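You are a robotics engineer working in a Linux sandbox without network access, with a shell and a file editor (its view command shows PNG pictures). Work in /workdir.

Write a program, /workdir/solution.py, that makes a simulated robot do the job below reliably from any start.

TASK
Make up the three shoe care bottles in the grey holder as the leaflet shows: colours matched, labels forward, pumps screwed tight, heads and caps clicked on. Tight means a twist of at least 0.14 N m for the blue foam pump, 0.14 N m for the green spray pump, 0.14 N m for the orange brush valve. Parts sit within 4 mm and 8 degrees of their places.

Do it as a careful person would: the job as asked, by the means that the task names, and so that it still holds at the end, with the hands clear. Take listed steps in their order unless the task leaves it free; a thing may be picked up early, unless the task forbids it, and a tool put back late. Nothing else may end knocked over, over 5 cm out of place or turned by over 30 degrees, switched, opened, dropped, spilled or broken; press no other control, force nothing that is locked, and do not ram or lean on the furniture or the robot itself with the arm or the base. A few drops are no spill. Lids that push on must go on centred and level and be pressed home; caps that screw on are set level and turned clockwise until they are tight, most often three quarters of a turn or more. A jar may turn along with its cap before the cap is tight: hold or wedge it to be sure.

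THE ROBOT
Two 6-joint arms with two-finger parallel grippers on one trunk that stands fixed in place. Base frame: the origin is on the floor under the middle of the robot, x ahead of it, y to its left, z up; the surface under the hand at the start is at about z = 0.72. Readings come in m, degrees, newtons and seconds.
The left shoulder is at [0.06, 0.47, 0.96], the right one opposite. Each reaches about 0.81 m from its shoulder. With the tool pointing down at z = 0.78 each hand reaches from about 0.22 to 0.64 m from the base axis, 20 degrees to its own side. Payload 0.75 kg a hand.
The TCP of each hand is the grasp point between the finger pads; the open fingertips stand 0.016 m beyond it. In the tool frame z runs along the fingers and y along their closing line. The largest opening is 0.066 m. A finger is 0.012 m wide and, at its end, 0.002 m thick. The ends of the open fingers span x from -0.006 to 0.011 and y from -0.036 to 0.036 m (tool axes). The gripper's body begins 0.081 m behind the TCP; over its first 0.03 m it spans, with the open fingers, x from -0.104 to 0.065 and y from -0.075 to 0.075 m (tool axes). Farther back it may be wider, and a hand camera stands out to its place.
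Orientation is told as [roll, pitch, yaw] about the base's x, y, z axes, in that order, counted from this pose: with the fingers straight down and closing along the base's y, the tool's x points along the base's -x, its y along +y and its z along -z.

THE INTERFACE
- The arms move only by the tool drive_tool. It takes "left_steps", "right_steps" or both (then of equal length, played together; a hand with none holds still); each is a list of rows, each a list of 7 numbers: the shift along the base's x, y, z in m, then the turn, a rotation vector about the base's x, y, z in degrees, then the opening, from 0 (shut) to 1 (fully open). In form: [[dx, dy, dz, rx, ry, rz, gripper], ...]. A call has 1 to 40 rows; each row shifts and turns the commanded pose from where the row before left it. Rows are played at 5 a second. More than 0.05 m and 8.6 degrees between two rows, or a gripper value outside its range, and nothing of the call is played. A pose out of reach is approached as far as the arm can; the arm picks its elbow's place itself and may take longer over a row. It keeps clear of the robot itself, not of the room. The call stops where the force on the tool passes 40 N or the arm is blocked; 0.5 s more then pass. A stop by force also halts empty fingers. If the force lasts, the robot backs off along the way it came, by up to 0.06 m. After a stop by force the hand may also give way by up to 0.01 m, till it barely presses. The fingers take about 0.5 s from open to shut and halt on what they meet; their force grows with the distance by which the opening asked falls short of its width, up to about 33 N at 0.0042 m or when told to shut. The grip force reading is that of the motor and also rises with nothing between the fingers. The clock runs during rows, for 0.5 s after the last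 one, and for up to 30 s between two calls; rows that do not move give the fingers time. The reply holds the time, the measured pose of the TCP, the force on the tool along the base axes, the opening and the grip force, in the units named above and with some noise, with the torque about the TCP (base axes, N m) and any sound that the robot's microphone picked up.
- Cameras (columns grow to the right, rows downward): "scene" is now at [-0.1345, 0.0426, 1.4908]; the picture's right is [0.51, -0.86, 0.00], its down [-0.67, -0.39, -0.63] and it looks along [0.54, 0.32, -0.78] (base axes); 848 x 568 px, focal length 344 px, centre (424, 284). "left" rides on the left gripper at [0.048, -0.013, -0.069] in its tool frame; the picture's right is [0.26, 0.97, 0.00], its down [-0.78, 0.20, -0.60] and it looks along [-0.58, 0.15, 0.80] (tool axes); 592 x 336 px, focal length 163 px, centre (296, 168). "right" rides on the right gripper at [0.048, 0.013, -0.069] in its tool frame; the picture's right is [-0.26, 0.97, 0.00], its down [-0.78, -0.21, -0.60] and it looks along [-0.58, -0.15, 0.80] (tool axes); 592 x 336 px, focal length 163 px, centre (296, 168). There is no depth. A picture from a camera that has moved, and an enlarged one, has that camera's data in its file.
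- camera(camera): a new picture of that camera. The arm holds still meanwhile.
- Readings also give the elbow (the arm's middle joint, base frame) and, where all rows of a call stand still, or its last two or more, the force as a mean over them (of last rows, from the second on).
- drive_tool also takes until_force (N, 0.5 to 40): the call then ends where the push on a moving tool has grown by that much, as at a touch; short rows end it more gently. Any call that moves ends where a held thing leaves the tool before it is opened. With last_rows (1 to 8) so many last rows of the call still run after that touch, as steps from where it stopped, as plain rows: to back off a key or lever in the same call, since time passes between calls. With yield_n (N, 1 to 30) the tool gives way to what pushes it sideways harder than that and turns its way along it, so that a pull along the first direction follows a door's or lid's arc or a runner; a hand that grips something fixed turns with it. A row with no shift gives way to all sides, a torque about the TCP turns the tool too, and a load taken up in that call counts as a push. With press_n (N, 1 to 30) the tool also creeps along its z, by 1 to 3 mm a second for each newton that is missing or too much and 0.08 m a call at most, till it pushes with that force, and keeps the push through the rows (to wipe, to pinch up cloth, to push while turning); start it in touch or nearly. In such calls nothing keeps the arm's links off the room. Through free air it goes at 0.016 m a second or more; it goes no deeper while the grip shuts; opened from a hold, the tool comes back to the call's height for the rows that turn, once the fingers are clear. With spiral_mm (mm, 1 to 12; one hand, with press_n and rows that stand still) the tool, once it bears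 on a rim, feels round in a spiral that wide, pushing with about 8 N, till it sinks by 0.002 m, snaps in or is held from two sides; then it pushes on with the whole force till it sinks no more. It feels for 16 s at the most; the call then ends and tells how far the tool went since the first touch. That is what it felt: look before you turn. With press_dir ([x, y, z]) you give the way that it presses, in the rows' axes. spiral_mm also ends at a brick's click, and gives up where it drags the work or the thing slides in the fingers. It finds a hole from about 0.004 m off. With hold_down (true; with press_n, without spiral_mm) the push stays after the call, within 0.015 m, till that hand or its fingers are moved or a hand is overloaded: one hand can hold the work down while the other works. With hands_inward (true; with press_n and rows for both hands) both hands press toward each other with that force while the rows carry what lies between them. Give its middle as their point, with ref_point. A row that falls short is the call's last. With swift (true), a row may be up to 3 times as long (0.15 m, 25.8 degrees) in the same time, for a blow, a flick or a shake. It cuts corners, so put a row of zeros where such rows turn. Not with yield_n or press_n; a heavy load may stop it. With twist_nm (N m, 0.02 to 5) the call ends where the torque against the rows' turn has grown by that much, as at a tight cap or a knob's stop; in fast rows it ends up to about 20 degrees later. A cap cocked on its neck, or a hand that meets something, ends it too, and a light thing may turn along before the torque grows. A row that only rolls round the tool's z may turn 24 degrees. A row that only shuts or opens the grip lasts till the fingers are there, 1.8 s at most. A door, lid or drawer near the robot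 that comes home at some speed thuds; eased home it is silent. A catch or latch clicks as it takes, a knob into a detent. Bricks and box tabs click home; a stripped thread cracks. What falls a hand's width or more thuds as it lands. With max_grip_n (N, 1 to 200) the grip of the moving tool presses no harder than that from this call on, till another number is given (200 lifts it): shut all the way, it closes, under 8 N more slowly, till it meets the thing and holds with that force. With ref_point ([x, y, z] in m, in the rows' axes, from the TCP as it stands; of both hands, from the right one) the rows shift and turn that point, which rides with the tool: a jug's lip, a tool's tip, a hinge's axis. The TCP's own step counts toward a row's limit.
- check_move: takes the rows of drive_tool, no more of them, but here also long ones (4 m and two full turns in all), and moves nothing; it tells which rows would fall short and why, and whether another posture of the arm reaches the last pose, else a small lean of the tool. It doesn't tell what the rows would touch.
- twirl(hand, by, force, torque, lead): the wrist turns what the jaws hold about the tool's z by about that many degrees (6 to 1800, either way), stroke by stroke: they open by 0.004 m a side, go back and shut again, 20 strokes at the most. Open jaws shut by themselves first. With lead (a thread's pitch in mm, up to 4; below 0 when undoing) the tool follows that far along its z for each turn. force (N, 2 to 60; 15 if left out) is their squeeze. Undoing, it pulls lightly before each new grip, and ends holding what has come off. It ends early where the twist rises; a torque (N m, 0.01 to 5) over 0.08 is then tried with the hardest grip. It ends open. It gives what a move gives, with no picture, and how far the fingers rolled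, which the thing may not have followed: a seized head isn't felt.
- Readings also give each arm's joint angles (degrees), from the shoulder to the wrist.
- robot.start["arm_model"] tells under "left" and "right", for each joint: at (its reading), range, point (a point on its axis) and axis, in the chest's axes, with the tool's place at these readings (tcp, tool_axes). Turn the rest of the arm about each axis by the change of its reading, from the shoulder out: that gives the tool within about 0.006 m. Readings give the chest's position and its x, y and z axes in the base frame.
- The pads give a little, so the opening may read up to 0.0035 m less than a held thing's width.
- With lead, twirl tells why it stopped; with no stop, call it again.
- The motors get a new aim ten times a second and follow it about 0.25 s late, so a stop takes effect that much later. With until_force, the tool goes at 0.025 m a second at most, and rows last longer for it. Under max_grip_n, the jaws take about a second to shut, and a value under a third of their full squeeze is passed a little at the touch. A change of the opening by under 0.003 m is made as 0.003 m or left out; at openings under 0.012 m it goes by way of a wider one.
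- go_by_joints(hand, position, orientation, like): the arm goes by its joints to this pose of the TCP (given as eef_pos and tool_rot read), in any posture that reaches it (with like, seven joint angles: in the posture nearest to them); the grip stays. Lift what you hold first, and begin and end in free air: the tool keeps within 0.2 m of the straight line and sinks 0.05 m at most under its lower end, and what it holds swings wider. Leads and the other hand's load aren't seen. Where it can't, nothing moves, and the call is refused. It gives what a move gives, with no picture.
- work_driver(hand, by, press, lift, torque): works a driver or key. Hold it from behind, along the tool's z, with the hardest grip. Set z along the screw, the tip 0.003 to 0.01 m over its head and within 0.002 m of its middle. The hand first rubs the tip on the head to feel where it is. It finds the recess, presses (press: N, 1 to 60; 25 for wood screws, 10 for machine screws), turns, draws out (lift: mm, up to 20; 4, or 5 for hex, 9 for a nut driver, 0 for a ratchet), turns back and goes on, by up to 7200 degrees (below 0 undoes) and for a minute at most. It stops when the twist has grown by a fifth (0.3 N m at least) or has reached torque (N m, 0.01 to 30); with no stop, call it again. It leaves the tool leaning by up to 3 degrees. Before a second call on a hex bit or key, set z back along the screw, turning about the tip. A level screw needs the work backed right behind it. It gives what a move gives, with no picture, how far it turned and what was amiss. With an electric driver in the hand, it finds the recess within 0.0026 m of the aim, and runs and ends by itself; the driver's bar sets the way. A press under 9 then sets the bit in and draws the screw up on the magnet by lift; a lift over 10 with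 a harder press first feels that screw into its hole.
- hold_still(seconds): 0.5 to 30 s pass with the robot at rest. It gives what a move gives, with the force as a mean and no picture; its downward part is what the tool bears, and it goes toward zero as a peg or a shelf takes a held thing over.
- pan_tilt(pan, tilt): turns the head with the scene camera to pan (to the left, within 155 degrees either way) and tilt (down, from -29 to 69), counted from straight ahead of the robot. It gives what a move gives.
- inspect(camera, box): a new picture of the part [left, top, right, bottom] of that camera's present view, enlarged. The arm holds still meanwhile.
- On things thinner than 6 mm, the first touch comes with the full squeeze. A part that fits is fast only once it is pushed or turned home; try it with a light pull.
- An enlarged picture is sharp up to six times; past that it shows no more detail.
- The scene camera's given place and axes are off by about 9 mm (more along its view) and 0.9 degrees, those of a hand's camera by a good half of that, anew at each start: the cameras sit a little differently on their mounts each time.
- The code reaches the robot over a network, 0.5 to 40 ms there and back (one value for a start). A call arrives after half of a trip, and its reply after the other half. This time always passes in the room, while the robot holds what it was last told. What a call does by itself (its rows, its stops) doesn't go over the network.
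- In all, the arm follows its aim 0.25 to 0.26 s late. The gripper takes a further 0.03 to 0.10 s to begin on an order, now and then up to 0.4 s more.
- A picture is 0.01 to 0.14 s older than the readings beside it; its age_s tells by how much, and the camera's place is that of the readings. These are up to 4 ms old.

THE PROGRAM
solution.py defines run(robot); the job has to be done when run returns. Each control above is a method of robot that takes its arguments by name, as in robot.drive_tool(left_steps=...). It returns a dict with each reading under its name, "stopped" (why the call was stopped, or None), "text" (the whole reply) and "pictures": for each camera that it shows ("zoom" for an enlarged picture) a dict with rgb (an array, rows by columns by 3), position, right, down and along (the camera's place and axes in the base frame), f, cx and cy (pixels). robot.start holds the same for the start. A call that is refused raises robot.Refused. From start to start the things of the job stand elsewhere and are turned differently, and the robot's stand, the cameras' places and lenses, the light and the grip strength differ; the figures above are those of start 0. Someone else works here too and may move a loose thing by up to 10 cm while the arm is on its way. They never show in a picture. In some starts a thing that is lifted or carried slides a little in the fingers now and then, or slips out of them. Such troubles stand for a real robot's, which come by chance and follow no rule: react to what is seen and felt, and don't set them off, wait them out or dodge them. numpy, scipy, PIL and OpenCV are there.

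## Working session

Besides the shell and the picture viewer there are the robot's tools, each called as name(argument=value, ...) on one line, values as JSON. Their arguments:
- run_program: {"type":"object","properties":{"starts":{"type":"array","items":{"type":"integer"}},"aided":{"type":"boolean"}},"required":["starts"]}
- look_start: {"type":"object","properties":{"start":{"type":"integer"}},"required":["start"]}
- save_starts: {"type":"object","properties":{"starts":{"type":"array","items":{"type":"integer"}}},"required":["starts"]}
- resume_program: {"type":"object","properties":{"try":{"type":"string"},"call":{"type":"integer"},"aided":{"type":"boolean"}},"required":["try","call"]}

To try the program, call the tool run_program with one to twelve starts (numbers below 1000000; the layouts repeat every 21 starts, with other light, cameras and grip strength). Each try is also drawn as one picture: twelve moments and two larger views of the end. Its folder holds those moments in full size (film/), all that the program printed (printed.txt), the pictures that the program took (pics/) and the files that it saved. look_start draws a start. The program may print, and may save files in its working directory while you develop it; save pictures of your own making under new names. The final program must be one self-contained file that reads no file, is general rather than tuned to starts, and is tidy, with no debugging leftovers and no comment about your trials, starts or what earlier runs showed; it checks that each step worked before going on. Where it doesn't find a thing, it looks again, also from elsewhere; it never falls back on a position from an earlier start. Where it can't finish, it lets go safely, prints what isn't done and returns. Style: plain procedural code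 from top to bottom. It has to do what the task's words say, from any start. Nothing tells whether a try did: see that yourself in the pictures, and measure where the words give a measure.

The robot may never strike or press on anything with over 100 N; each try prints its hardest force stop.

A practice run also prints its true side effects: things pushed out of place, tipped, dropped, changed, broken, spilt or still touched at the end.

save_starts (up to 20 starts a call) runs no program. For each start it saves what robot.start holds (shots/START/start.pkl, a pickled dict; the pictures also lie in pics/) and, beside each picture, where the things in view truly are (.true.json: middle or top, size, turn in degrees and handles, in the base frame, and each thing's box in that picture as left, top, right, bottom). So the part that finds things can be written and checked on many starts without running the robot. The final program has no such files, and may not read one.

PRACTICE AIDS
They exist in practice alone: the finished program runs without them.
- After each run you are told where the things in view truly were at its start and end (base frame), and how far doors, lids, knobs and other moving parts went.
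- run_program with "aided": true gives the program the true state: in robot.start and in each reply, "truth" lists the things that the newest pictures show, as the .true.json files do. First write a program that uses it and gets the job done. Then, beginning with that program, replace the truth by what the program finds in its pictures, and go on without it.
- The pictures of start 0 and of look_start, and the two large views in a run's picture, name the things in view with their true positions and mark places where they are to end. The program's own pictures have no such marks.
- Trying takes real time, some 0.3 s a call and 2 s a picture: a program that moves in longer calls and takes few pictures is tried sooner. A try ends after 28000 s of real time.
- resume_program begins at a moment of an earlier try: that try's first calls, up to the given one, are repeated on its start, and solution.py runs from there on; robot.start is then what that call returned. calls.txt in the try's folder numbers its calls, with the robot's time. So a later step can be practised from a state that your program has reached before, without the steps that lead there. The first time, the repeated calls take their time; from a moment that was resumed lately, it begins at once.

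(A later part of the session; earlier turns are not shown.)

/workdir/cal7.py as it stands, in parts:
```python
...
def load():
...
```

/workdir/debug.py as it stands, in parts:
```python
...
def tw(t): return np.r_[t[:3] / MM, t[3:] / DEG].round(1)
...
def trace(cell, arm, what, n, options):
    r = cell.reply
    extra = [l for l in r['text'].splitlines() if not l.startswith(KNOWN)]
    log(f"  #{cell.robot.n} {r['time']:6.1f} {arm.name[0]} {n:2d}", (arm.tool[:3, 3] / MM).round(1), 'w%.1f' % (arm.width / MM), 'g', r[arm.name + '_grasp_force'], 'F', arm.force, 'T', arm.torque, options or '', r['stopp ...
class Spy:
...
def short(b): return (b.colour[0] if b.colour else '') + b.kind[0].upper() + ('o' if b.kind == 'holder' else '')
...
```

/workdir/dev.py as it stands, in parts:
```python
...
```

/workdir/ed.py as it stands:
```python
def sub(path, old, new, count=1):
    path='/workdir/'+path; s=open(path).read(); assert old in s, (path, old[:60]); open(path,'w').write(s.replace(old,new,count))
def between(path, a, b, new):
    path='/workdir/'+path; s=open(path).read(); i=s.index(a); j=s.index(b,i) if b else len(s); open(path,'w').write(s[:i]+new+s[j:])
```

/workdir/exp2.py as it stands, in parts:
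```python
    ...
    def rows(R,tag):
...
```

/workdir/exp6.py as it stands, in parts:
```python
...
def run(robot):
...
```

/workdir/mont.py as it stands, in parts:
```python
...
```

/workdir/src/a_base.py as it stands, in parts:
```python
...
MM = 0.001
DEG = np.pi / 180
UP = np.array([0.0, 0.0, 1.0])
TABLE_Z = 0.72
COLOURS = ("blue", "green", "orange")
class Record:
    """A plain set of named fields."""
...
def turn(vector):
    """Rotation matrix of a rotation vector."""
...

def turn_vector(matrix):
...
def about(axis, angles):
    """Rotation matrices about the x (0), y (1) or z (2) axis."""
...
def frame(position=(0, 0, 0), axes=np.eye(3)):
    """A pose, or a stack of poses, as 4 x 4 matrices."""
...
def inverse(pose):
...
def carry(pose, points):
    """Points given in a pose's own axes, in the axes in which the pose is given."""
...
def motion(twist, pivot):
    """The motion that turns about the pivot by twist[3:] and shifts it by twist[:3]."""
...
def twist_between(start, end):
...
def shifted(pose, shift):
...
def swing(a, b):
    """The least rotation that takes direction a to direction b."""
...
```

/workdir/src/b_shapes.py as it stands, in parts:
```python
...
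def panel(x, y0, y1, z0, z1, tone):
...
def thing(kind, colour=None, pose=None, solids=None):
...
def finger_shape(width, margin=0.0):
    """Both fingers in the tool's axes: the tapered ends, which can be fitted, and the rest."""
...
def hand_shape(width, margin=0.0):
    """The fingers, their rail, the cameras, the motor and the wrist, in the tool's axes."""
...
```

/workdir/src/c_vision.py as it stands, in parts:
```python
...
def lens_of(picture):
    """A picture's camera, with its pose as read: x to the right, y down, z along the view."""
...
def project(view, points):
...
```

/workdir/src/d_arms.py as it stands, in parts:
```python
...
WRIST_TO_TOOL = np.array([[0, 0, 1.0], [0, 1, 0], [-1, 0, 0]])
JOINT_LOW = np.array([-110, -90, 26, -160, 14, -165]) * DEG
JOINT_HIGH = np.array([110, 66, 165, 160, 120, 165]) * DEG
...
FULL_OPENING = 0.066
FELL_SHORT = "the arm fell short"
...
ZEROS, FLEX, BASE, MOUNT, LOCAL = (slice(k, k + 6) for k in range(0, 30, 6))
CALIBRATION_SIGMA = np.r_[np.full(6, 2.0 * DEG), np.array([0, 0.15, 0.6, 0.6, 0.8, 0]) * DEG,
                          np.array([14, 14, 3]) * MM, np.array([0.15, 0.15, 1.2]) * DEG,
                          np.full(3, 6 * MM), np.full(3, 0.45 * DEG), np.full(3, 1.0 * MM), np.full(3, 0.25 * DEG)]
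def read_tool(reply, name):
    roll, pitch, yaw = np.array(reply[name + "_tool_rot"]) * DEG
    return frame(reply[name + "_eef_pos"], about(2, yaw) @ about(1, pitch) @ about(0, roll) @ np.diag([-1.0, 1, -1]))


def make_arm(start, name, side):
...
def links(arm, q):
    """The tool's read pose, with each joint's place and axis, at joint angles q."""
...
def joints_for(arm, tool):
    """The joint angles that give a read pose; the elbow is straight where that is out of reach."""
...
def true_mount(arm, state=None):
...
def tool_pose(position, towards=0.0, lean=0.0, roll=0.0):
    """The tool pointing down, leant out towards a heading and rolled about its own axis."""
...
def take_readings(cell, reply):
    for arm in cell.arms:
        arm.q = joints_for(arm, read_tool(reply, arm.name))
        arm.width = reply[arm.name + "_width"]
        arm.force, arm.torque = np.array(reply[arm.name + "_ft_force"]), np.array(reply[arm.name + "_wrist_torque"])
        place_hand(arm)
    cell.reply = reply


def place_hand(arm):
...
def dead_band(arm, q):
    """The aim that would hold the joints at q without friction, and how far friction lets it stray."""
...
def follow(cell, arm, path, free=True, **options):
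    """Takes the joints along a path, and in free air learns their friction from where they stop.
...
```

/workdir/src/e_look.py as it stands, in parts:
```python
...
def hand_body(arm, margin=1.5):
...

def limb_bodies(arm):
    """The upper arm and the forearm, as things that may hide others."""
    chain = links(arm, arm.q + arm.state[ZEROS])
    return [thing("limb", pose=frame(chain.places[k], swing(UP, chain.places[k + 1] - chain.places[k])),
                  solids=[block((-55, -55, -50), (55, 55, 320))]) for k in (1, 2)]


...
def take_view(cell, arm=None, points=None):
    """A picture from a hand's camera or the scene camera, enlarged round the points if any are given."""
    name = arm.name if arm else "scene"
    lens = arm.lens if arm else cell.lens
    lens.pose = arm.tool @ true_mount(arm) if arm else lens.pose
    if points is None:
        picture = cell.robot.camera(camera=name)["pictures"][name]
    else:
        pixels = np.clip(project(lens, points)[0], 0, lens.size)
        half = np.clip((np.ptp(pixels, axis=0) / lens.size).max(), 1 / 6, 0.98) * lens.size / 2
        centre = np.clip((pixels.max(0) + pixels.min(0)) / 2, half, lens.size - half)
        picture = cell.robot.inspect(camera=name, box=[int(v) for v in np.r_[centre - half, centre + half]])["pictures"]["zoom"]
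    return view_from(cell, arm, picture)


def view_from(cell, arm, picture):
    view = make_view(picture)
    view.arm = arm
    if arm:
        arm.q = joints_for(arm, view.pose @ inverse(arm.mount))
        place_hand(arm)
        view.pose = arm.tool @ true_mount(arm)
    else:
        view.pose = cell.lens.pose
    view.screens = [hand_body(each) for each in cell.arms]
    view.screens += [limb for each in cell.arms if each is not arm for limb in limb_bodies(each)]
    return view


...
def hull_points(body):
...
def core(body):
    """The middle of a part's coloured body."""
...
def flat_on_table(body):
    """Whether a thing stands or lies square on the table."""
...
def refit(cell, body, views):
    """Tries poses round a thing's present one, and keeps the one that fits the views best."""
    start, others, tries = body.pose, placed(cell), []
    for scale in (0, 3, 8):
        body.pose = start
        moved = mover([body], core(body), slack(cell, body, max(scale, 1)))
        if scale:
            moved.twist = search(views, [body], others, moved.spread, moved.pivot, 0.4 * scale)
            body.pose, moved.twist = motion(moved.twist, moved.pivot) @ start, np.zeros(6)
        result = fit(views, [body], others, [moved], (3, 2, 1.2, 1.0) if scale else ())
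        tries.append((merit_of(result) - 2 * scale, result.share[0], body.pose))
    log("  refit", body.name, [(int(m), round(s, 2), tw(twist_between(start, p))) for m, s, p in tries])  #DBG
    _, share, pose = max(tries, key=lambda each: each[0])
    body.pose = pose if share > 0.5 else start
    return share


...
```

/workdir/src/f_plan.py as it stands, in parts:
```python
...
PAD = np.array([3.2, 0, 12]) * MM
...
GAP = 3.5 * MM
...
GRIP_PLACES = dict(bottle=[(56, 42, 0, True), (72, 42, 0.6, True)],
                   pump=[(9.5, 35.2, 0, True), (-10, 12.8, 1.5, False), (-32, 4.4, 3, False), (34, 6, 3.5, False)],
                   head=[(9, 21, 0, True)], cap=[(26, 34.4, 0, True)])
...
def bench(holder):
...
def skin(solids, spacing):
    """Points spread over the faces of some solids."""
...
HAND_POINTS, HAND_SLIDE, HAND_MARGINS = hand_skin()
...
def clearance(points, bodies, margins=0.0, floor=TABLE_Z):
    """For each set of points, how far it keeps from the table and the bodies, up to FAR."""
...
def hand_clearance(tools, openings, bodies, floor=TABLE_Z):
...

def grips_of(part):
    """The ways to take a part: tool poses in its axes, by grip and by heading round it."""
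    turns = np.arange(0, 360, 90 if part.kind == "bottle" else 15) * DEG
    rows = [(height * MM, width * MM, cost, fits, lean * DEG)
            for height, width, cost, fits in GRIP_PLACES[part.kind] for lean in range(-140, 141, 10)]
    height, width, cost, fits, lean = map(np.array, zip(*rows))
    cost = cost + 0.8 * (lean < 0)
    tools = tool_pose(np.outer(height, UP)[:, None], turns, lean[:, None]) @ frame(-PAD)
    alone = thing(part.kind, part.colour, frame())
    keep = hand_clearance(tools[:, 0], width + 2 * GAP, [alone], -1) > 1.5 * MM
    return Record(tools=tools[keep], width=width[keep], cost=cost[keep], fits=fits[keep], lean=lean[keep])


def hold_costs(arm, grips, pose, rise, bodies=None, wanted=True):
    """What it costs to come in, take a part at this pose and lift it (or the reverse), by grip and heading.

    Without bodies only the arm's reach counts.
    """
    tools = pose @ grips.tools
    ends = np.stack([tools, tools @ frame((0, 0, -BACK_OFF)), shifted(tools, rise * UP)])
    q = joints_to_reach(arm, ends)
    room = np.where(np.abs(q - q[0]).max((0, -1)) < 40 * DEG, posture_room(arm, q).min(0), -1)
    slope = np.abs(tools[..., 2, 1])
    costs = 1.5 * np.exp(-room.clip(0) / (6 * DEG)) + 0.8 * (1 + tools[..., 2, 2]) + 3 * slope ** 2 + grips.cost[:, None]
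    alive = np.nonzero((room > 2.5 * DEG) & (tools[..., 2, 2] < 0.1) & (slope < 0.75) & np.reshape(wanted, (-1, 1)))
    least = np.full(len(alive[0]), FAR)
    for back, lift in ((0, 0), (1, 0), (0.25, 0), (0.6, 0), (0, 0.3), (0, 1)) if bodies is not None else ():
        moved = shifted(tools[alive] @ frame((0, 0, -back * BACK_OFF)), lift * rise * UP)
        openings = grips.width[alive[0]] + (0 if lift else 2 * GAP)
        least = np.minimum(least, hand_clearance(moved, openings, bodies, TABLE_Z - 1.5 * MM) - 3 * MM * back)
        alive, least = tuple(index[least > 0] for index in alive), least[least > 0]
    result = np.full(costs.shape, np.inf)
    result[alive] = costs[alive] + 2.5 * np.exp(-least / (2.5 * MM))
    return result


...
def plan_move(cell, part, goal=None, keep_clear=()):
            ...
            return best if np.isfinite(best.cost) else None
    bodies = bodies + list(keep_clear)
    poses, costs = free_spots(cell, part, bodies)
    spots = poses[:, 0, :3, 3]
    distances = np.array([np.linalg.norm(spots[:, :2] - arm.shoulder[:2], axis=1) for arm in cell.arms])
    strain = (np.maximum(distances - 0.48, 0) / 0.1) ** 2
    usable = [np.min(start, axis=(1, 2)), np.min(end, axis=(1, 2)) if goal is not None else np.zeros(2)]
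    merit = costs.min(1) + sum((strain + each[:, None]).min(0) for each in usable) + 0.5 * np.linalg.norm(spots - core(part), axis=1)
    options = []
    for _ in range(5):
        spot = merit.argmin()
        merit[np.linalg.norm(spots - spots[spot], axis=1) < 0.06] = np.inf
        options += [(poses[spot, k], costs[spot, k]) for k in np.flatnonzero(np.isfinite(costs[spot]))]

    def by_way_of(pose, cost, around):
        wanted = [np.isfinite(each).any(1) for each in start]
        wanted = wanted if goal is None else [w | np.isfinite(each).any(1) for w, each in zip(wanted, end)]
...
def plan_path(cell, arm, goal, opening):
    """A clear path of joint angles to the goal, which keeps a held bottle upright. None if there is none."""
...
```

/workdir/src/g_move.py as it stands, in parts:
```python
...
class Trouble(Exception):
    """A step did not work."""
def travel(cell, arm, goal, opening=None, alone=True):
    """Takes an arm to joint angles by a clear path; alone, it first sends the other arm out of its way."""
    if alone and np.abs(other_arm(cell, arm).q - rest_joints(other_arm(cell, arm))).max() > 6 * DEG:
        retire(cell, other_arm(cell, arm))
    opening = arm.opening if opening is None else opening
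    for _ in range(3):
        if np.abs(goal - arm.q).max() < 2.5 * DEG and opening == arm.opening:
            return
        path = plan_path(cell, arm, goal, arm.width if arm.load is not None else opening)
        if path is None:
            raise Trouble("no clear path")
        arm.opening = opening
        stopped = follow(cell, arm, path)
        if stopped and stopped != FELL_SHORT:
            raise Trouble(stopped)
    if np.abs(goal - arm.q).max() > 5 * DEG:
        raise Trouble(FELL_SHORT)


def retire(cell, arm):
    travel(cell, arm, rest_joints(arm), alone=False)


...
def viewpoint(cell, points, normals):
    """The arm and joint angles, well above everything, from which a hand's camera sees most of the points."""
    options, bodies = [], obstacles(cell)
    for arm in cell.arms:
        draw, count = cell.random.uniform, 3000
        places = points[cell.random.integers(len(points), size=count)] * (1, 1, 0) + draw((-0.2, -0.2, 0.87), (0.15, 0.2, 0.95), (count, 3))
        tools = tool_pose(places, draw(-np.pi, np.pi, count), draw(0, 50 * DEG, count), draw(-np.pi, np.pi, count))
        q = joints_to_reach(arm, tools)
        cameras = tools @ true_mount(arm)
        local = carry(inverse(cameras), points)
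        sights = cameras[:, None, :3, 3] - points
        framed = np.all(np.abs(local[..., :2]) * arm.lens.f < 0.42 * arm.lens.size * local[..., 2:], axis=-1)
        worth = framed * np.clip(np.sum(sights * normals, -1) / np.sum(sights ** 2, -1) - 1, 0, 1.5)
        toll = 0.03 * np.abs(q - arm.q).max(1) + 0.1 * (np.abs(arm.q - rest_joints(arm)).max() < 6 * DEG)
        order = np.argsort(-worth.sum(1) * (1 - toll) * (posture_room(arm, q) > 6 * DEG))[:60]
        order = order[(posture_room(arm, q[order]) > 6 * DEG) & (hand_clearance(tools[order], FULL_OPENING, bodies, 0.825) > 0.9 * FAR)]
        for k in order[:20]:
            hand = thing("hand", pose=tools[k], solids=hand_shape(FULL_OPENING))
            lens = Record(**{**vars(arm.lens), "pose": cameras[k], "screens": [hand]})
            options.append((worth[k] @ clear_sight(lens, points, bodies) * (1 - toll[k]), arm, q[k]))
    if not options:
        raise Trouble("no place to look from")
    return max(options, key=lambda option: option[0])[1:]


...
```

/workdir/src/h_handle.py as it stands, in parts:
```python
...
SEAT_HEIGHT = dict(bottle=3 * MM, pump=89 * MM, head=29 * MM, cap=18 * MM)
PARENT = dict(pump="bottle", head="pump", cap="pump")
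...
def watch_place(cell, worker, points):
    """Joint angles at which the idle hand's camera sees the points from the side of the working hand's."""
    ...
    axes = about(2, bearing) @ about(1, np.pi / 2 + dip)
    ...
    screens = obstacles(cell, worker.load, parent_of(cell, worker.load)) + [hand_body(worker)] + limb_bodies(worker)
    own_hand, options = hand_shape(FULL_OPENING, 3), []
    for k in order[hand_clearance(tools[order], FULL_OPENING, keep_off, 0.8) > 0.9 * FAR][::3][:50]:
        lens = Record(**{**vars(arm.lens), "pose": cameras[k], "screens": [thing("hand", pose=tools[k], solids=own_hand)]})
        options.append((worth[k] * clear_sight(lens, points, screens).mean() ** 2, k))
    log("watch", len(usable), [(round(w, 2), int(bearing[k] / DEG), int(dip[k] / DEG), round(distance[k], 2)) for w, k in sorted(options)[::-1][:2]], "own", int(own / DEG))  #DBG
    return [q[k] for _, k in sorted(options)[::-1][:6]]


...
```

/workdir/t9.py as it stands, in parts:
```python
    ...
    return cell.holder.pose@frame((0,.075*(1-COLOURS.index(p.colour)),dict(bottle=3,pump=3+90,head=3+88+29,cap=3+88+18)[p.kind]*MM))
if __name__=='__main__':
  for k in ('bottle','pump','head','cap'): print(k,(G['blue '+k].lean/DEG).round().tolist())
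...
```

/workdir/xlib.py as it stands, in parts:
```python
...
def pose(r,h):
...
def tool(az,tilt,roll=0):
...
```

run_program(starts=[19,9], aided=true)

```text
start 19: the program crashed; ended at 15 s after 10 calls; force stops 0; side effects: none; picture: runs/014_start19/film.png
truly, at the start (base frame, m): blue bottle middle [0.336, 0.157, 0.771], turned -179.0 degrees; green bottle middle [0.343, 0.079, 0.771], turned -82.0 degrees; orange bottle middle [0.319, -0.081, 0.771], turned -23.0 degrees; blue foam pump middle [0.376, -0.363, 0.737], turned 125.0 degrees; blue foam head middle [0.38, -0.056, 0.729], turned 166.0 degrees; pale blue cap middle [0.502, -0.321, 0.74], turned -134.0 degrees; green spray pump middle [0.4, -0.125, 0.737], turned 104.0 degrees; green spray button middle [0.524, 0.152, 0.729], turned 91.0 degrees; pale green cap middle [0.437, -0.331, 0.74], turned 78.0 degrees; orange brush valve middle [0.476, -0.185, 0.737], turned 88.0 degrees; orange brush head middle [0.47, 0.202, 0.731], turned -49.0 degrees; pale orange cap middle [0.365, -0.002, 0.74], turned 174.0 degrees; dryer door middle [0.53, -0.517, 0.844], turned to 0.0 degrees (shut 0.0, open 110.0); dryer dial middle [0.526, -0.6, 0.988], turned to 0.0 degrees (shut 0.0, open 180.0); dryer start key middle [0.532, -0.688, 0.996], slid to -0.0 (shut 0.0, open 0.004); care set leaflet middle [0.724, -0.524, 1.163], turned -111.0 degrees
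truly, at the end (base frame, m): blue bottle middle [0.336, 0.157, 0.771], turned -179.0 degrees; green bottle middle [0.343, 0.079, 0.771], turned -82.0 degrees; orange bottle middle [0.319, -0.081, 0.771], turned -23.0 degrees; blue foam pump middle [0.376, -0.363, 0.737], turned 125.0 degrees; blue foam head middle [0.38, -0.056, 0.729], turned 166.0 degrees; pale blue cap middle [0.502, -0.321, 0.74], turned -134.0 degrees; green spray pump middle [0.4, -0.125, 0.737], turned 104.0 degrees; green spray button middle [0.524, 0.152, 0.729], turned 91.0 degrees; pale green cap middle [0.437, -0.331, 0.74], turned 78.0 degrees; orange brush valve middle [0.476, -0.185, 0.737], turned 88.0 degrees; orange brush head middle [0.47, 0.202, 0.731], turned -49.0 degrees; pale orange cap middle [0.365, -0.002, 0.74], turned 174.0 degrees; dryer dial middle [0.526, -0.6, 0.988], turned to 0.0 degrees (shut 0.0, open 180.0); dryer door middle [0.53, -0.517, 0.844], turned to 0.0 degrees (shut 0.0, open 110.0); dryer start key middle [0.532, -0.688, 0.996], slid to -0.0 (shut 0.0, open 0.004); yellow tray middle [0.405, 0.355, 0.731], turned -90.0 degrees
truly, parts that move: dryer door turns from 0 (shut) to 110 (open) degrees: 0 at the start, 0 to 0 on the way, 0 at the end; dryer dial turns from 0 (shut) to 180 (open) degrees: 0 at the start, 0 to 0 on the way, 0 at the end; dryer start key slides from 0 (shut) to 4 (open) mm: -0 at the start, -0 to -0 on the way, -0 at the end
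Traceback (most recent call last):
  File "solution.py", line 1672, in run
    cell=make_cell(robot); survey(cell); compare(cell,'survey')
                           ~~~~~~^^^^^^
  File "solution.py", line 1437, in survey
    find(cell, part, views)
    ~~~~^^^^^^^^^^^^^^^^^^^
  File "solution.py", line 985, in find
    for on_table in [True] * flat_on_table(part) + [False] * (part.kind == "pump"):
                    ~~~~~~~^~~~~~~~~~~~~~~~~~~~~
TypeError: can't multiply sequence by non-int of type 'numpy.bool'

start 9: the program crashed; ended at 14 s after 10 calls; force stops 0; side effects: none; picture: runs/014_start9/film.png
truly, at the start (base frame, m): blue bottle middle [0.366, 0.198, 0.771], turned 150.0 degrees; green bottle middle [0.482, 0.202, 0.771], turned -14.0 degrees; orange bottle middle [0.295, 0.154, 0.771], turned 22.0 degrees; blue foam pump middle [0.325, -0.129, 0.736], turned 101.0 degrees; blue foam head middle [0.493, -0.191, 0.729], turned -123.0 degrees; pale blue cap middle [0.394, 0.11, 0.74], turned 44.0 degrees; green spray pump middle [0.395, -0.314, 0.737], turned -35.0 degrees; green spray button middle [0.414, -0.175, 0.729], turned -32.0 degrees; pale green cap middle [0.338, -0.335, 0.74], turned 18.0 degrees; orange brush valve middle [0.343, -0.197, 0.736], turned -56.0 degrees; orange brush head middle [0.425, 0.176, 0.731], turned -179.0 degrees; pale orange cap middle [0.337, -0.05, 0.74], turned -109.0 degrees; neutral polish lid middle [0.57, -0.2, 0.74], turned -80.0 degrees; dryer door middle [0.53, -0.517, 0.844], turned to 0.0 degrees (shut 0.0, open 110.0); neutral polish tin middle [0.57, -0.2, 0.731], turned -80.0 degrees; black polish lid middle [0.66, -0.23, 0.74], turned -110.0 degrees
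truly, at the end (base frame, m): blue bottle middle [0.366, 0.198, 0.771], turned 150.0 degrees; green bottle middle [0.482, 0.202, 0.771], turned -14.0 degrees; orange bottle middle [0.295, 0.154, 0.771], turned 22.0 degrees; blue foam pump middle [0.325, -0.129, 0.736], turned 101.0 degrees; blue foam head middle [0.493, -0.191, 0.729], turned -123.0 degrees; pale blue cap middle [0.394, 0.11, 0.74], turned 44.0 degrees; green spray pump middle [0.395, -0.314, 0.737], turned -35.0 degrees; green spray button middle [0.414, -0.175, 0.729], turned -32.0 degrees; pale green cap middle [0.338, -0.335, 0.74], turned 18.0 degrees; orange brush valve middle [0.343, -0.197, 0.736], turned -56.0 degrees; orange brush head middle [0.425, 0.176, 0.731], turned -179.0 degrees; pale orange cap middle [0.337, -0.05, 0.74], turned -109.0 degrees; dryer dial middle [0.526, -0.6, 0.988], turned to 0.0 degrees (shut 0.0, open 180.0); dryer door middle [0.53, -0.517, 0.844], turned to 0.0 degrees (shut 0.0, open 110.0); dryer start key middle [0.532, -0.688, 0.996], slid to -0.0 (shut 0.0, open 0.004); yellow tray middle [0.405, 0.355, 0.731], turned -90.0 degrees
truly, parts that move: dryer door turns from 0 (shut) to 110 (open) degrees: 0 at the start, 0 to 0 on the way, 0 at the end; dryer dial turns from 0 (shut) to 180 (open) degrees: 0 at the start, 0 to 0 on the way, 0 at the end; dryer start key slides from 0 (shut) to 4 (open) mm: -0 at the start, -0 to -0 on the way, -0 at the end
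Traceback (most recent call last):
  File "solution.py", line 1672, in run
    cell=make_cell(robot); survey(cell); compare(cell,'survey')
                           ~~~~~~^^^^^^
  File "solution.py", line 1437, in survey
    find(cell, part, views)
    ~~~~^^^^^^^^^^^^^^^^^^^
  File "solution.py", line 985, in find
    for on_table in [True] * flat_on_table(part) + [False] * (part.kind == "pump"):
                    ~~~~~~~^~~~~~~~~~~~~~~~~~~~~
TypeError: can't multiply sequence by non-int of type 'numpy.bool'
```

```bash
cd /workdir && python3 - <<'EOF'
from ed import *
sub('src/e_look.py','[True] * flat_on_table(part) + [False] * (part.kind == "pump")','[True] * bool(flat_on_table(part)) + [False] * (part.kind == "pump")')
EOF
cat > mock.py <<'EOF'
"""Offline stand-in for the robot: my own kinematics, servo and a painter's renderer. Only for catching bugs."""
from dev import *
import copy
LY=pickle.load(open('/workdir/layouts.pkl','rb'))
START=pickle.load(open('/workdir/shots/0/start.pkl','rb'))
RGB=dict(blue=(45,85,175),green=(45,130,55),orange=(225,120,45),white=(240,240,235),dark=(45,45,48),light=(245,245,245))
PALE=dict(blue=(140,175,225),green=(135,195,140),orange=(240,180,125))
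class Mock:
    class Refused(Exception): pass
    def __init__(s,lay,seed=0):
        s.r=r=np.random.default_rng(seed); H,ps=LY[lay]; s.t=0
        s.holder=thing('holder',pose=frame(H)); s.rack=thing('rack',pose=frame(H+(-.073,-.225,0))); s.bench=bench(s.holder)
        s.parts=[thing(k,c,ps[f'{c} {k}'].copy()) for k in ('bottle','pump','head','cap') for c in COLOURS]
        for p in s.parts: p.skin=skin(p.solids,4*MM); p.screw=0; p.on=False
        s.arms=[make_arm(START,'left',1),make_arm(START,'right',-1)]
        for a in s.arms:
            a.state=r.normal(size=30)*CALIBRATION_SIGMA*.6; a.state[BASE]=0; a.state[LOCAL]=0; a.friction=r.uniform(.8,1.2,6)
            a.q=joints_for(a,read_tool(START,a.name)); a.cmd=links(a,a.aim+r.normal(size=6)*.2*DEG).tool; a.width=FULL_OPENING; a.grip=0; place_hand(a)
        s.err=motion(r.normal(size=6)*np.r_[[5*MM]*3,[.5*DEG]*3],np.array([-.13,.04,1.49])); s.lens=lens_of(START['pictures']['scene']); s.hits={}
        s.start={**s.reply(),'pictures':START['pictures']}
    def reply(s,stopped=None,text=''):
        d=dict(time=s.t,stopped=stopped,text=text,pictures={})
        for a in s.arms:
            T=links(a,a.q).tool; y,p,r=Rotation.from_matrix(T[:3,:3]@np.diag([-1,1,-1.])).as_euler('ZYX',degrees=True)
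            d.update({a.name+'_eef_pos':T[:3,3].round(4),a.name+'_tool_rot':np.round([r,p,y],1),a.name+'_width':a.width,a.name+'_grasp_force':a.grip,a.name+'_ft_force':np.zeros(3),a.name+'_wrist_torque':np.zeros(3)})
        return d
    def pan_tilt(s,pan,tilt):
        s.lens.pose=frame(s.lens.pose[:3,3],about(2,pan*DEG)@about(1,tilt*DEG)@np.array([[0,0,1.],[-1,0,0],[0,-1,0]])); return s.reply()
    def hold_still(s,seconds): s.t+=seconds; return s.reply()
    def camera(s,camera): return s.inspect(camera,None)
    def inspect(s,camera,box):
        a=next((a for a in s.arms if a.name==camera),None); L=a.lens if a else s.lens
        read=links(a,a.q).tool@a.mount if a else L.pose; true=a.tool@true_mount(a) if a else s.err@L.pose
        k=L.size[0]/(box[2]-box[0]) if box else 1; c=((L.centre+.5)-(box[:2] if box else 0))*k
        v=Record(pose=true,f=L.f*k,centre=c-.5,size=L.size); im=np.full((L.size[1],L.size[0],3),(185,180,168),np.uint8); todo=[]
        for b in [s.holder,s.rack]+s.parts+s.bench[4:8]+[thing('hand',pose=x.tool,solids=hand_shape(x.width)) for x in s.arms]:
            for p in b.solids:
                col=(PALE if b.kind=='cap' else RGB).get(p.tone,RGB['dark'] if b.kind=='hand' else (70,70,70) if b.kind=='holder' else (215,215,212))
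                if b.kind=='holder' and p.tone: col=(95,95,97)
                P=carry(b.pose,p.points); items=[(P,col)]
                if p is b.solids[-1 if b.kind=='bottle' else 0]: items+=[(carry(b.pose,m.points),RGB[m.tone]) for m in b.marks if (carry(inverse(b.pose),true[:3,3])-m.points.mean(0))@m.normal>0]
                if b.kind=='bottle' and p is b.solids[0] and carry(inverse(b.pose),true[:3,3])[0]<-.021: items+=[(carry(b.pose,panel(-21,-17,17,z0,z1,'').points),RGB['white']) for z0,z1 in((10,38),(64,76))]
                todo.append((np.linalg.norm(P.mean(0)-true[:3,3])+.2*(b.kind=='holder')*(P[:,2].max()<.73)+.03*(b.kind=='holder'),items))
        for _,items in sorted(todo,key=lambda t:-t[0]):
            for P,col in items:
                px,d=project(v,P); px=px[d>.012]
                if len(px)>2: cv2.fillConvexPoly(im,cv2.convexHull((np.clip(px,-3e4,3e4)*16).round().astype(np.int32)),col,cv2.LINE_AA,4)
        pic=dict(rgb=im,position=read[:3,3],right=read[:3,0],down=read[:3,1],along=read[:3,2],f=v.f,cx=c[0],cy=c[1]); s.t+=.1
        return dict(pictures={'zoom' if box else camera:pic},text='',stopped=None)
    def seat(s,p):
        par=s.holder if p.kind=='bottle' else next(b for b in s.parts if b.colour==p.colour and b.kind==PARENT[p.kind])
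        return par.pose@frame((0,.075*(1-COLOURS.index(p.colour))*(p.kind=='bottle'),SEAT_HEIGHT[p.kind]))
    def drive_tool(s,left_steps=None,right_steps=None,**o):
        a=s.arms[left_steps is None]; rows=np.array(left_steps or right_steps); text=''
        assert len(rows)<=40 and np.linalg.norm(rows[:,:3],axis=1).max()<=.05 and np.linalg.norm(rows[:,3:6],axis=1).max()<=8.6 and 0<=rows[:,6].min() and rows[:,6].max()<=1
        for row in rows:
            s.t+=.2; a.cmd=frame(a.cmd[:3,3]+row[:3],turn(row[3:6]*DEG)@a.cmd[:3,:3]); aim=joints_for(a,a.cmd); mid,band=dead_band(a,a.q)
            q0=a.q; q1=np.clip(a.q,aim+a.q-mid-band,aim+a.q-mid+band); p=a.load
            for f in np.linspace(0,1,9)[1:] if p else [1]:
                last=a.q; z0=p and p.pose[2,3]; a.q=q0+f*(q1-q0); place_hand(a)
                if p and p.pose[2,3]<z0-1e-5 and p.pose[2,3]<.93:
                    rel=(inverse(s.seat(p))@p.pose)[:3,3]
                    if carry(p.pose,hull_points(p))[:,2].min()<TABLE_Z-3e-4 or (np.hypot(*rel[:2])<.004 and rel[2]<-3e-4):
                        a.q=last; place_hand(a); text='click' if p.kind in('head','cap') and np.hypot(*rel[:2])<.004 else ''; break
            w=row[6]*FULL_OPENING
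            if p and w>a.width+1e-3:
                a.load=None; a.grip=0; rel=(inverse(s.seat(p))@p.pose)
                if np.hypot(*rel[:2,3])<.004 and rel[2,3]<.02: p.pose=s.seat(p); p.on=True
                else:
                    p.pose=motion(np.r_[0,0,0,turn_vector(swing(p.pose[:3,2],p.pose[:3,2]*((1,1,0) if p.kind=='pump' else UP)))],core(p))@p.pose
                    p.pose=shifted(p.pose,(TABLE_Z-carry(p.pose,hull_points(p))[:,2].min())*UP)
            if a.load is None:
                if w<a.width:
                    for b in s.parts:
                        P=carry(inverse(a.tool)@b.pose,b.skin); P=P[(np.abs(P[:,0]-.0032)<.006)&(P[:,2]<.0165)&(P[:,2]>0)&(np.abs(P[:,1])<a.width/2+.001)]
                        if len(P) and np.ptp(P[:,1])>w:
                            w=np.ptp(P[:,1]); a.load=b; a.grip=33; a.in_hand=frame((0,-(P[:,1].max()+P[:,1].min())/2,0))@inverse(a.tool)@b.pose; place_hand(a); break
                a.width=w
            for b in [s.holder,s.rack]+s.parts+s.bench:
                if b is not a.load and np.linalg.norm(b.pose[:3,3]-a.tool[:3,3])<.6:
                    c=clearance(carry(a.tool,HAND_POINTS+a.width*HAND_SLIDE)[None],[b],floor=0)[0]
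                    if c<-.5*MM: s.hits[b.name]=min(s.hits.get(b.name,0),round(c/MM,1))
        s.t+=.5; return s.reply(text=text)
if __name__=='__main__':
    os.makedirs('/workdir/v/m'+sys.argv[2],exist_ok=True); os.chdir('/workdir/v/m'+sys.argv[2])
    if sys.argv[1]!='-': exec(open('/workdir/'+sys.argv[1]).read())
    m=Mock(int(sys.argv[2])); t=time.time()
    try: run(m)
    finally: print('lay',sys.argv[2],'cpu %.0f'%(time.time()-t),'robot %.0f'%m.t,'hits',m.hits,'on',[short(p) for p in m.parts if p.on])
EOF
export OMP_NUM_THREADS=1 OPENBLAS_NUM_THREADS=1; python3 mock.py exp6.py 19 2>&1 | tail; grep -v "^  #\|err\|guess" v/m19/log.txt | cut -c1-200 | tail -30
```

```text
lay 19 cpu 18 robot 39 hits {} on []
Traceback (most recent call last):
  File "/workdir/mock.py", line 88, in <module>
    try: run(m)
         ~~~^^^
  File "<string>", line 8, in run
  File "<string>", line 1440, in survey
  File "<string>", line 1375, in calibrate_arm
dev.Trouble: the left hand's camera could not be calibrated
FIT 1 s[0.3 0.7 -0.4 -0 0 -0] Ho:966/1144 R:113/346 bB:140/170 gB:227/325 oB:107/147 bP:184/186 gP:322/325 oP:704/712 bH:70/70 gH:253/255 oH:95/98 bC:140/140 gC:118/120 oC:70/70
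FIT 2 r[-0.4 -2.4 -19.2 -2.8 1.4 -1.4]  Ho:119/186 R:49/75 bB:30/30 gB:53/59 oB:93/99 bP:62/72 gP:72/75 oP:42/54 bH:12/12 bC:5/5 gC:40/40 oC:30/30 oB[1.8 -1.3 0 -0 -0 0.7] oC[-1.3 0.3 -0 -0 -0 -0]
FIT 3 r[-1.5 2.7 0.2 0.1 0.3 0.2]  Ho:257/327 R:9/51 bB:22/22 gB:55/65 oB:35/35 gP:97/100 oP:114/117 bH:34/34 gH:8/14 oH:6/8 oC:55/56 bB[0.9 0 0 -0 -0 -0.1] gB[1.2 -0.6 -0 0 0 0.7] oC[0.8 -0.3 0 -0 -0
FIT 4 l[0 0 0 0 0 0]  
FIT 5 l[0 0 0 0 0 0]  
FIT 6 l[0 0 0 0 0 0]  
FIT 7 l[0 0 0 0 0 0]  
```

```bash
cd /workdir/v/m19 && python3 ../../mont.py ../a.png 3 0.45 fit002.jpg fit004.jpg fit005.jpg; grep "^  #" log.txt | cut -c1-100
```

```text
  #1    2.5 l 10 [280 500.2 1029] w66.0 g 0 F [0 0 0] T [0 0 0]  
  #2    8.8 r 29 [279.9 -500.2 1027.9] w66.0 g 0 F [0 0 0] T [0 0 0]  
  #11   14.6 r 23 [329.8 -148.3 970.6] w66.0 g 0 F [0 0 0] T [0 0 0]  
  #13   17.6 r 12 [380 -88.3 930.3] w66.0 g 0 F [0 0 0] T [0 0 0]  
  #15   22.6 r 22 [277.5 -500.1 1014.9] w66.0 g 0 F [0 0 0] T [0 0 0]  
  #16   27.9 l 24 [330.3 100 970.2] w66.0 g 0 F [0 0 0] T [0 0 0]  
  #18   30.9 l 12 [379.8 40.2 929.5] w66.0 g 0 F [0 0 0] T [0 0 0]  
  #20   35.1 l 18 [300 100.1 930.4] w66.0 g 0 F [0 0 0] T [0 0 0]  
  #22   38.7 l 15 [359.9 180 949.9] w66.0 g 0 F [0 0 0] T [0 0 0]  
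```

View /workdir/v/a.png

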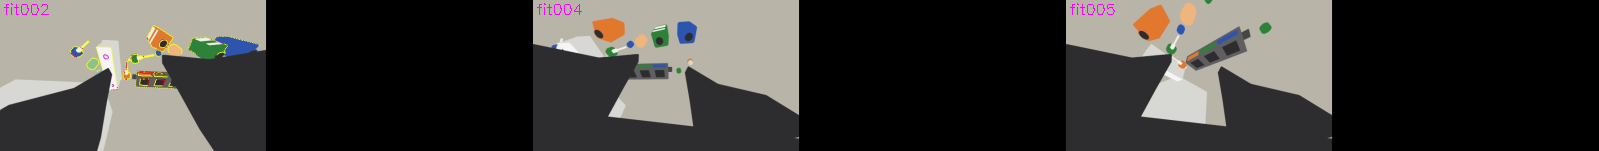

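```bash
cd /workdir && python3 - <<'EOF'
from ed import *
sub('src/e_look.py','''    view.screens = [hand_body(each) for each in cell.arms]
''','''    view.screens = [finger_body(each.tool, each.width) if each is arm else hand_body(each) for each in cell.arms]
''')
sub('src/e_look.py','''def limb_bodies(arm):''','''def finger_body(tool, width):
    return thing("fingers", pose=tool, solids=finger_shape(width, 1.5))


def limb_bodies(arm):''')
sub('src/g_move.py','''            hand = thing("hand", pose=tools[k], solids=hand_shape(FULL_OPENING))
            lens = Record(**{**vars(arm.lens), "pose": cameras[k], "screens": [hand]})''','''            lens = Record(**{**vars(arm.lens), "pose": cameras[k], "screens": [finger_body(tools[k], FULL_OPENING)]})''')
sub('src/h_handle.py','own_hand, options = hand_shape(FULL_OPENING, 3), []','options = []')
sub('src/h_handle.py','[thing("hand", pose=tools[k], solids=own_hand)]','[finger_body(tools[k], FULL_OPENING)]')
sub('mock.py',"solids=hand_shape(x.width))","solids=(finger_shape if x is a else hand_shape)(x.width))")
sub('mock.py',"else (215,215,212))","else (225,225,222))")
EOF
export OMP_NUM_THREADS=1 OPENBLAS_NUM_THREADS=1; python3 mock.py exp6.py 19 2>&1 | tail; grep -v "^  #\|err\|guess\|label" v/m19/log.txt | cut -c1-170 | tail -22
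```

```text
lay 19 cpu 31 robot 258 hits {} on ['gB']
Traceback (most recent call last):
  File "/workdir/mock.py", line 88, in <module>
    try: run(m)
         ~~~^^^
  File "<string>", line 12, in run
  File "<string>", line 1311, in travel
dev.Trouble: the arm fell short
CHECKPOINT 114 hover
FIT 24 l[0.2 0.2 0 -0 0 -0] r[-0.1 -0 0.2 -0 -0 -0]  Ho:164/164 bB:0/110 gB:138/168 oC:22/22
  refit blue bottle [(-110, np.float64(0.0), array([0, 0, 0, 0, 0, 0])), (-116, np.float64(0.0), array([-0.9, -4.2, -0.4, -0.7, -0.5, 0.9])), (-58, np.float64(0.0), array
line up [0.09 0.11 38.9] 0.05 -0.1
down [0.21 0.12 28.16] 0.07322528952015195
down 0.012 [0.12 0.15 12.16] 0.04114740832580079
down -0.002 [0.6 0.28 0.08] 0.09653994473592575
down -0.006 [1.98 1.19 0.38] 0.486919247891082
FIT 25 l[0.2 0.1 0 -0 0 -0] r[0.2 -0.1 -0.8 0 0.1 0.2]  Ho:127/188 bB:0/121 gB:260/267 oH:9/26 oH[1 -0 -0 0 0 0]
  refit blue bottle [(-121, np.float64(0.0), array([0, 0, 0, 0, 0, 0])), (-139, np.float64(0.0), array([-1.3, -0.5, -3.7, 0.7, -2.3, -2.5])), (-141, np.float64(0.01), arr
seat [-0.13 0.04 0.34]
CHECKPOINT 131 placed
PLAN orange bottle 0.2 arm 1 lean 20 w 0.042 True
FIT 26 r[2.1 -2 -1.8 0.2 -0.1 -0.5]  Ho:148/159 R:35/57 oB:105/118 gP:16/19 oP:40/51 bH:30/30 gH:0/49 oC:70/70 bH[0.3 1.4 0 0 0 -0]
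  refit green head [(-49, np.float64(0.0), array([0, 0, 0, 0, 0, 0])), (-55, np.float64(0.0), array([0, 0, 0, 0, 0, 0])), (-54, np.float64(0.0), array([17, -14.4, -0, -0,
FIT 27 r[0.2 -0.1 -0 0 0 0]  Ho:141/153 R:35/58 oB:108/122 gP:6/6 oP:41/51 bH:37/37 gH:0/53 oC:70/70
  refit green head [(-53, np.float64(0.0), array([0, 0, 0, 0, 0, 0])), (-59, np.float64(0.0), array([0, 0, 0, 0, 0, 0])), (-41, np.float64(0.0), array([6.8, -18.6, 0, 0, 
near -0.05 [-0.1 -0.4 -0.2 -0 0 0.1] opening 0.066
at grip [-0 0 -0 0 -0 0]
FIT 28 r[0.1 0.2 -0 0.1 -0.1 0]  Ho:82/85 R:5/6 oB:80/98 bP:2/3 bH:29/29 gH:0/35 oC:70/70
  refit green head [(-35, np.float64(0.0), array([0, 0, 0, 0, 0, 0])), (-41, np.float64(0.0), array([0, 0, 0, 0, 0, 0])), (-63, np.float64(0.0), array([19.5, -6.8, 0, 0.1
in hand [-0.3 0.3 0.7 -0.2 -0.6 -0]
```

```bash
cd /workdir && tail -7 v/m19/log.txt | cut -c1-200; grep -n "line up\|^down\|^seat" v/m19/log.txt | head -8
```

```text
in hand [-0.3 0.3 0.7 -0.2 -0.6 -0]
  #141  249.6 r 40 [512 -124.5 840.4] w41.8 g 33 F [0 0 0] T [0 0 0]  
      err [0.01 -3.03 5.6 0.11 -2.9 0.43] way [-1 1 -1 -1 1 -1] [0.7 0.2 2.5] [0.98 1.22 0.94 1.07 0.77 1.27]
  #142  254.1 r 20 [509.7 -126.1 835.6] w41.8 g 33 F [0 0 0] T [0 0 0]  
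      err [0.01 -1.59 3.8 0.1 -1.41 0.33] way [-1 1 -1 -1 1 -1] [-1.6 -1.4 -2.6] [0.98 1.79 1.56 1.09 1.1 1.32]
  #143  258.4 r 19 [510.8 -125 841.1] w41.8 g 33 F [0 0 0] T [0 0 0]  
      err [0.02 -3.63 6.7 0.22 -3.11 0.78] way [-1 1 -1 -1 1 -1] [-0.5 -0.3 3.1] [0.98 1.95 1.78 1.09 1.17 1.34]
98:line up [-58.16 64.9 29.36] 0.34 -0.3
112:line up [-58.41 64.46 31.29] 0.08 0.0
126:line up [-58.18 64.51 32.62] 0.07 -0.1
140:line up [-58.47 65.03 32.3] 0.01 -0.0
154:line up [-58.8 64.75 32.71] 0.06 -0.1
157:down [-58.68 64.05 24.7] 0.19719339838604624
160:down 0.012 [-57.15 62.32 15.48] 0.712615571043615
163:down -0.002 [-56.66 61.86 4.56] 0.8449775525577186
```

```bash
cd /workdir && sed -n 68,98p v/m19/log.txt | cut -c1-170
```

```text
  #33   66.6 l  9 [351.8 148.7 788] w58.0 g 0 F [0 0 0] T [0 0 0]  
      err [-0.02 0 0.01 0.05 -0.01 -0.08] way [1 1 -1 1 -1 -1] [-0.1 -0.1 -0] [1.03 0.99 0.82 0.92 0.98 0.85]
at grip [-0.1 -0.1 -0 -0 -0 0]
  #34   67.9 l  4 [351.8 148.7 788] w41.9 g 33 F [0 0 0] T [0 0 0] {'max_grip_n': 200} 
  #35   70.2 l  9 [351.9 148.5 828.3] w41.9 g 33 F [0 0 0] T [0 0 0]  
      err [-0.01 -0.03 -0.03 -0.01 0.03 -0.01] way [1 -1 -1 -1 1 1] [0.1 -0.2 0.3] [1.07 0.99 0.82 0.92 0.98 0.85]
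FIT 10 l[0.1 0 0.5 -0 -0 0]  Ho:46/47 bB:73/99 gB:44/48 gP:15/15 oP:34/35 bH:27/27 oC:24/24 bB[0.6 0.1 -2.2 0.1 -2 -0.1]
in hand [-0.8 0.1 3 0 -1.9 0.1]
  #38   78.9 l 57 [473.3 109 887] w41.9 g 33 F [0 0 0] T [0 0 0]  
  #39   82.8 l 57 [483.7 105.1 836.2] w41.9 g 33 F [0 0 0] T [0 0 0]  
      err [0.01 -0.3 0.5 -0.09 -0.09 -0.21] way [1 1 -1 -1 1 -1] [-0.3 0.2 0.6] [1.07 0.97 0.81 0.89 0.91 0.85]
watch 1291 [(np.float64(1.69), 104, 27, np.float64(0.34)), (np.float64(1.59), 73, 20, np.float64(0.31))] own 21
  #40   90.9 r 38 [614.8 -185.4 867.8] w66.0 g 0 F [0 0 0] T [0 0 0]  
      err [-0.01 0.05 -0.15 0.07 0.16 -0.07] way [1 1 -1 1 -1 -1] [0 0.2 0.3] [1 1.16 1.01 1.05 1.01 1.19]
FIT 11 l[-0.6 -0.6 0.1 -0 0 -0] r[-1.2 -0.1 -3.4 -0.7 0.4 -0.3]  Ho:78/149 R:0/47 bB:38/41 gB:61/69 oP:69/90 gH:5/6 oH:4/5 gB[0.7 0.2 0 0 -0 -0.8] oP[0.4 -0.2 -0.3 0.1 0.
FIT 12 l[0.2 2.7 -1.5 0.1 -0 0] r[0 -0.7 -0.1 0.1 0 -0.2]  Ho:81/163 bB:104/127 gB:98/119 gH:88/90 oH:28/28 bB[0.1 0 1.3 -0.7 -0.1 -0.4] gH[-2.7 -0.2 0 0 0 -0.1] oH[-0.2 
CHECKPOINT 44 hover
  #45   92.6 l  4 [482.2 106.7 826.2] w41.9 g 33 F [0 0 0] T [0 0 0]  
      err [0.01 -0.97 1.52 -0.19 -0.74 -0.31] way [-1 1 -1 1 1 -1] [0.2 -0.5 1.9] [1.06 1.03 0.87 0.88 0.92 0.83]
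  #46   93.9 l  4 [482.6 106.5 825.5] w41.9 g 33 F [0 0 0] T [0 0 0]  
      err [-0.02 -0.71 1.14 -0.07 -0.73 -0.15] way [-1 1 -1 1 1 1] [0.6 -0.7 1.2] [1.07 1.12 0.94 1.22 0.95 0.81]
  #47   95.2 l  4 [482.4 106.8 824.6] w41.9 g 33 F [0 0 0] T [0 0 0]  
      err [0 -0.14 0.18 0 -0.23 0.02] way [1 1 -1 1 1 1] [0.5 -0.3 0.3] [1.07 1.17 0.98 1.28 0.96 1.01]
  #48   96.5 l  4 [482.4 106.8 824.6] w41.9 g 33 F [0 0 0] T [0 0 0]  
      err [-0.02 -1.28 2.48 -0.15 -1.35 -0.51] way [-1 1 -1 -1 1 -1] [0.4 -0.4 0.3] [1.07 1.18 0.99 1.27 0.97 1]
  #49   97.8 l  4 [481.9 107.5 823.1] w41.9 g 33 F [0 0 0] T [0 0 0]  
      err [0 -1.36 3 -0.2 -1.48 -0.48] way [1 1 -1 1 1 1] [-0.1 0.3 -1.2] [1.07 1.25 1.06 1.16 0.98 0.74]
  #50   99.1 l  4 [481.3 108.1 821.6] w41.9 g 33 F [0 0 0] T [0 0 0]  
      err [-0.02 -0.99 2.64 -0.09 -1.16 -0.37] way [-1 1 -1 1 1 1] [-0.7 0.9 -2.7] [1.07 1.32 1.14 1.28 0.99 0.97]
FIT 13 l[-0.2 0.8 -0.3 -0 0 -0.1] r[0 -0.1 -0 0 -0 -0]  Ho:89/168 bB:104/124 gB:38/38 gH:94/94 oH:24/24
line up [-58.16 64.9 29.36] 0.34 -0.3
```

```bash
cd /workdir && python3 - <<'EOF'
from ed import *
between('src/f_plan.py','def grips_of(part)','def hold_costs','''def grips_of(part):
    """The ways to take a part: tool poses in its axes, by grip and by the headings round it that are alike."""
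    faces, turns = (range(0, 360, 90), [0]) if part.kind == "bottle" else ([0], range(0, 360, 15))
    rows = [(height * MM, width * MM, cost + 0.8 * (lean < 0), fits, lean * DEG, face * DEG)
            for height, width, cost, fits in GRIP_PLACES[part.kind] for lean in range(-140, 141, 10) for face in faces]
    height, width, cost, fits, lean, face = map(np.array, zip(*rows))
    tools = tool_pose(np.outer(height, UP)[:, None], face[:, None] + np.array(turns) * DEG, lean[:, None]) @ frame(-PAD)
    alone = thing(part.kind, part.colour, frame())
    keep = hand_clearance(tools[:, 0], width + 2 * GAP, [alone], -1) > 1.5 * MM
    return Record(tools=tools[keep], width=width[keep], cost=cost[keep], fits=fits[keep], lean=lean[keep])


''')
sub('src/d_arms.py','[-110, -90, 26,','[-110, -90, 36,')
between('src/g_move.py','    for _ in range(3):\n        if np.abs(goal','def retire','''    for _ in range(3):
        miss = twist_between(links(arm, arm.q).tool, links(arm, goal).tool)
        if np.linalg.norm(miss[:3]) < 12 * MM and np.linalg.norm(miss[3:]) < 4 * DEG and opening == arm.opening:
            return
        path = plan_path(cell, arm, goal, arm.width if arm.load is not None else opening)
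        if path is None:
            raise Trouble("no clear path")
        arm.opening = opening
        stopped = follow(cell, arm, path)
        if stopped and stopped != FELL_SHORT:
            raise Trouble(stopped)
    raise Trouble(FELL_SHORT)


''')
sub('src/e_look.py','''[(int(m), round(s, 2), tw(twist_between(start, p))) for m, s, p in tries])''','''*[f"{m:.0f} {s:.2f} {tw(twist_between(start, p))}" for m, s, p in tries])''')
sub('src/h_handle.py','[(round(w, 2), int(bearing[k] / DEG), int(dip[k] / DEG), round(distance[k], 2)) for w, k in sorted(options)[::-1][:2]]','*[np.array([w, int(bearing[k] / DEG), int(dip[k] / DEG), distance[k]]) for w, k in sorted(options)[::-1][:2]]')
EOF
export OMP_NUM_THREADS=1 OPENBLAS_NUM_THREADS=1; (python3 mock.py exp6.py 9 2>&1 | tail -5 &  python3 mock.py exp6.py 19 2>&1 | tail -5; wait);  grep  "^PLAN\|^line\|^seat" v/m19/log.txt v/m9/log.txt | cut -c1-170 | tail -32; python3 build.py exp6.py
```

```text
lay 19 cpu 29 robot 210 hits {} on ['bB', 'gB', 'oB']
lay 9 cpu 31 robot 193 hits {} on ['bB', 'gB', 'oB']
v/m19/log.txt:PLAN blue bottle 0.5 arm 0 lean 30 w 0.042 True
v/m19/log.txt:line up [0.07 0.41 38.4] 0.21 0.1
v/m19/log.txt:line up [0.04 0.14 38.35] 0.26 0.2
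v/m19/log.txt:seat [-0.18 -0.24 0.3]
v/m19/log.txt:PLAN green bottle 0.7 arm 1 lean 30 w 0.042 True
v/m19/log.txt:line up [0.11 0.04 39.35] 0.11 -0.2
v/m19/log.txt:seat [0.03 0.19 0.04]
v/m19/log.txt:PLAN orange bottle 0.2 arm 1 lean 20 w 0.042 True
v/m19/log.txt:line up [-0.07 -0.2 38.34] 0.04 -0.1
v/m19/log.txt:seat [0.1 0.11 -0.1]
v/m9/log.txt:PLAN blue bottle 0.2 arm 0 lean 20 w 0.042 True
v/m9/log.txt:line up [0.51 0.05 38.11] 0.1 -0.4
v/m9/log.txt:line up [0.04 0.14 37.77] 0.14 0.0
v/m9/log.txt:seat [-0.83 -0.42 0.1]
v/m9/log.txt:PLAN green bottle 1.0 arm 0 lean 30 w 0.042 True
v/m9/log.txt:line up [0.22 -0.3 38.86] 0.05 -0.2
v/m9/log.txt:line up [0.16 -0.19 38.86] 0.04 -0.2
v/m9/log.txt:seat [-0.28 -0.09 0.16]
v/m9/log.txt:PLAN orange bottle 1.2 arm 1 lean 40 w 0.042 True
v/m9/log.txt:line up [0.17 -0.13 38.32] 0.04 -0.1
v/m9/log.txt:seat [-0.11 -0.02 -0.14]
1691 lines
```

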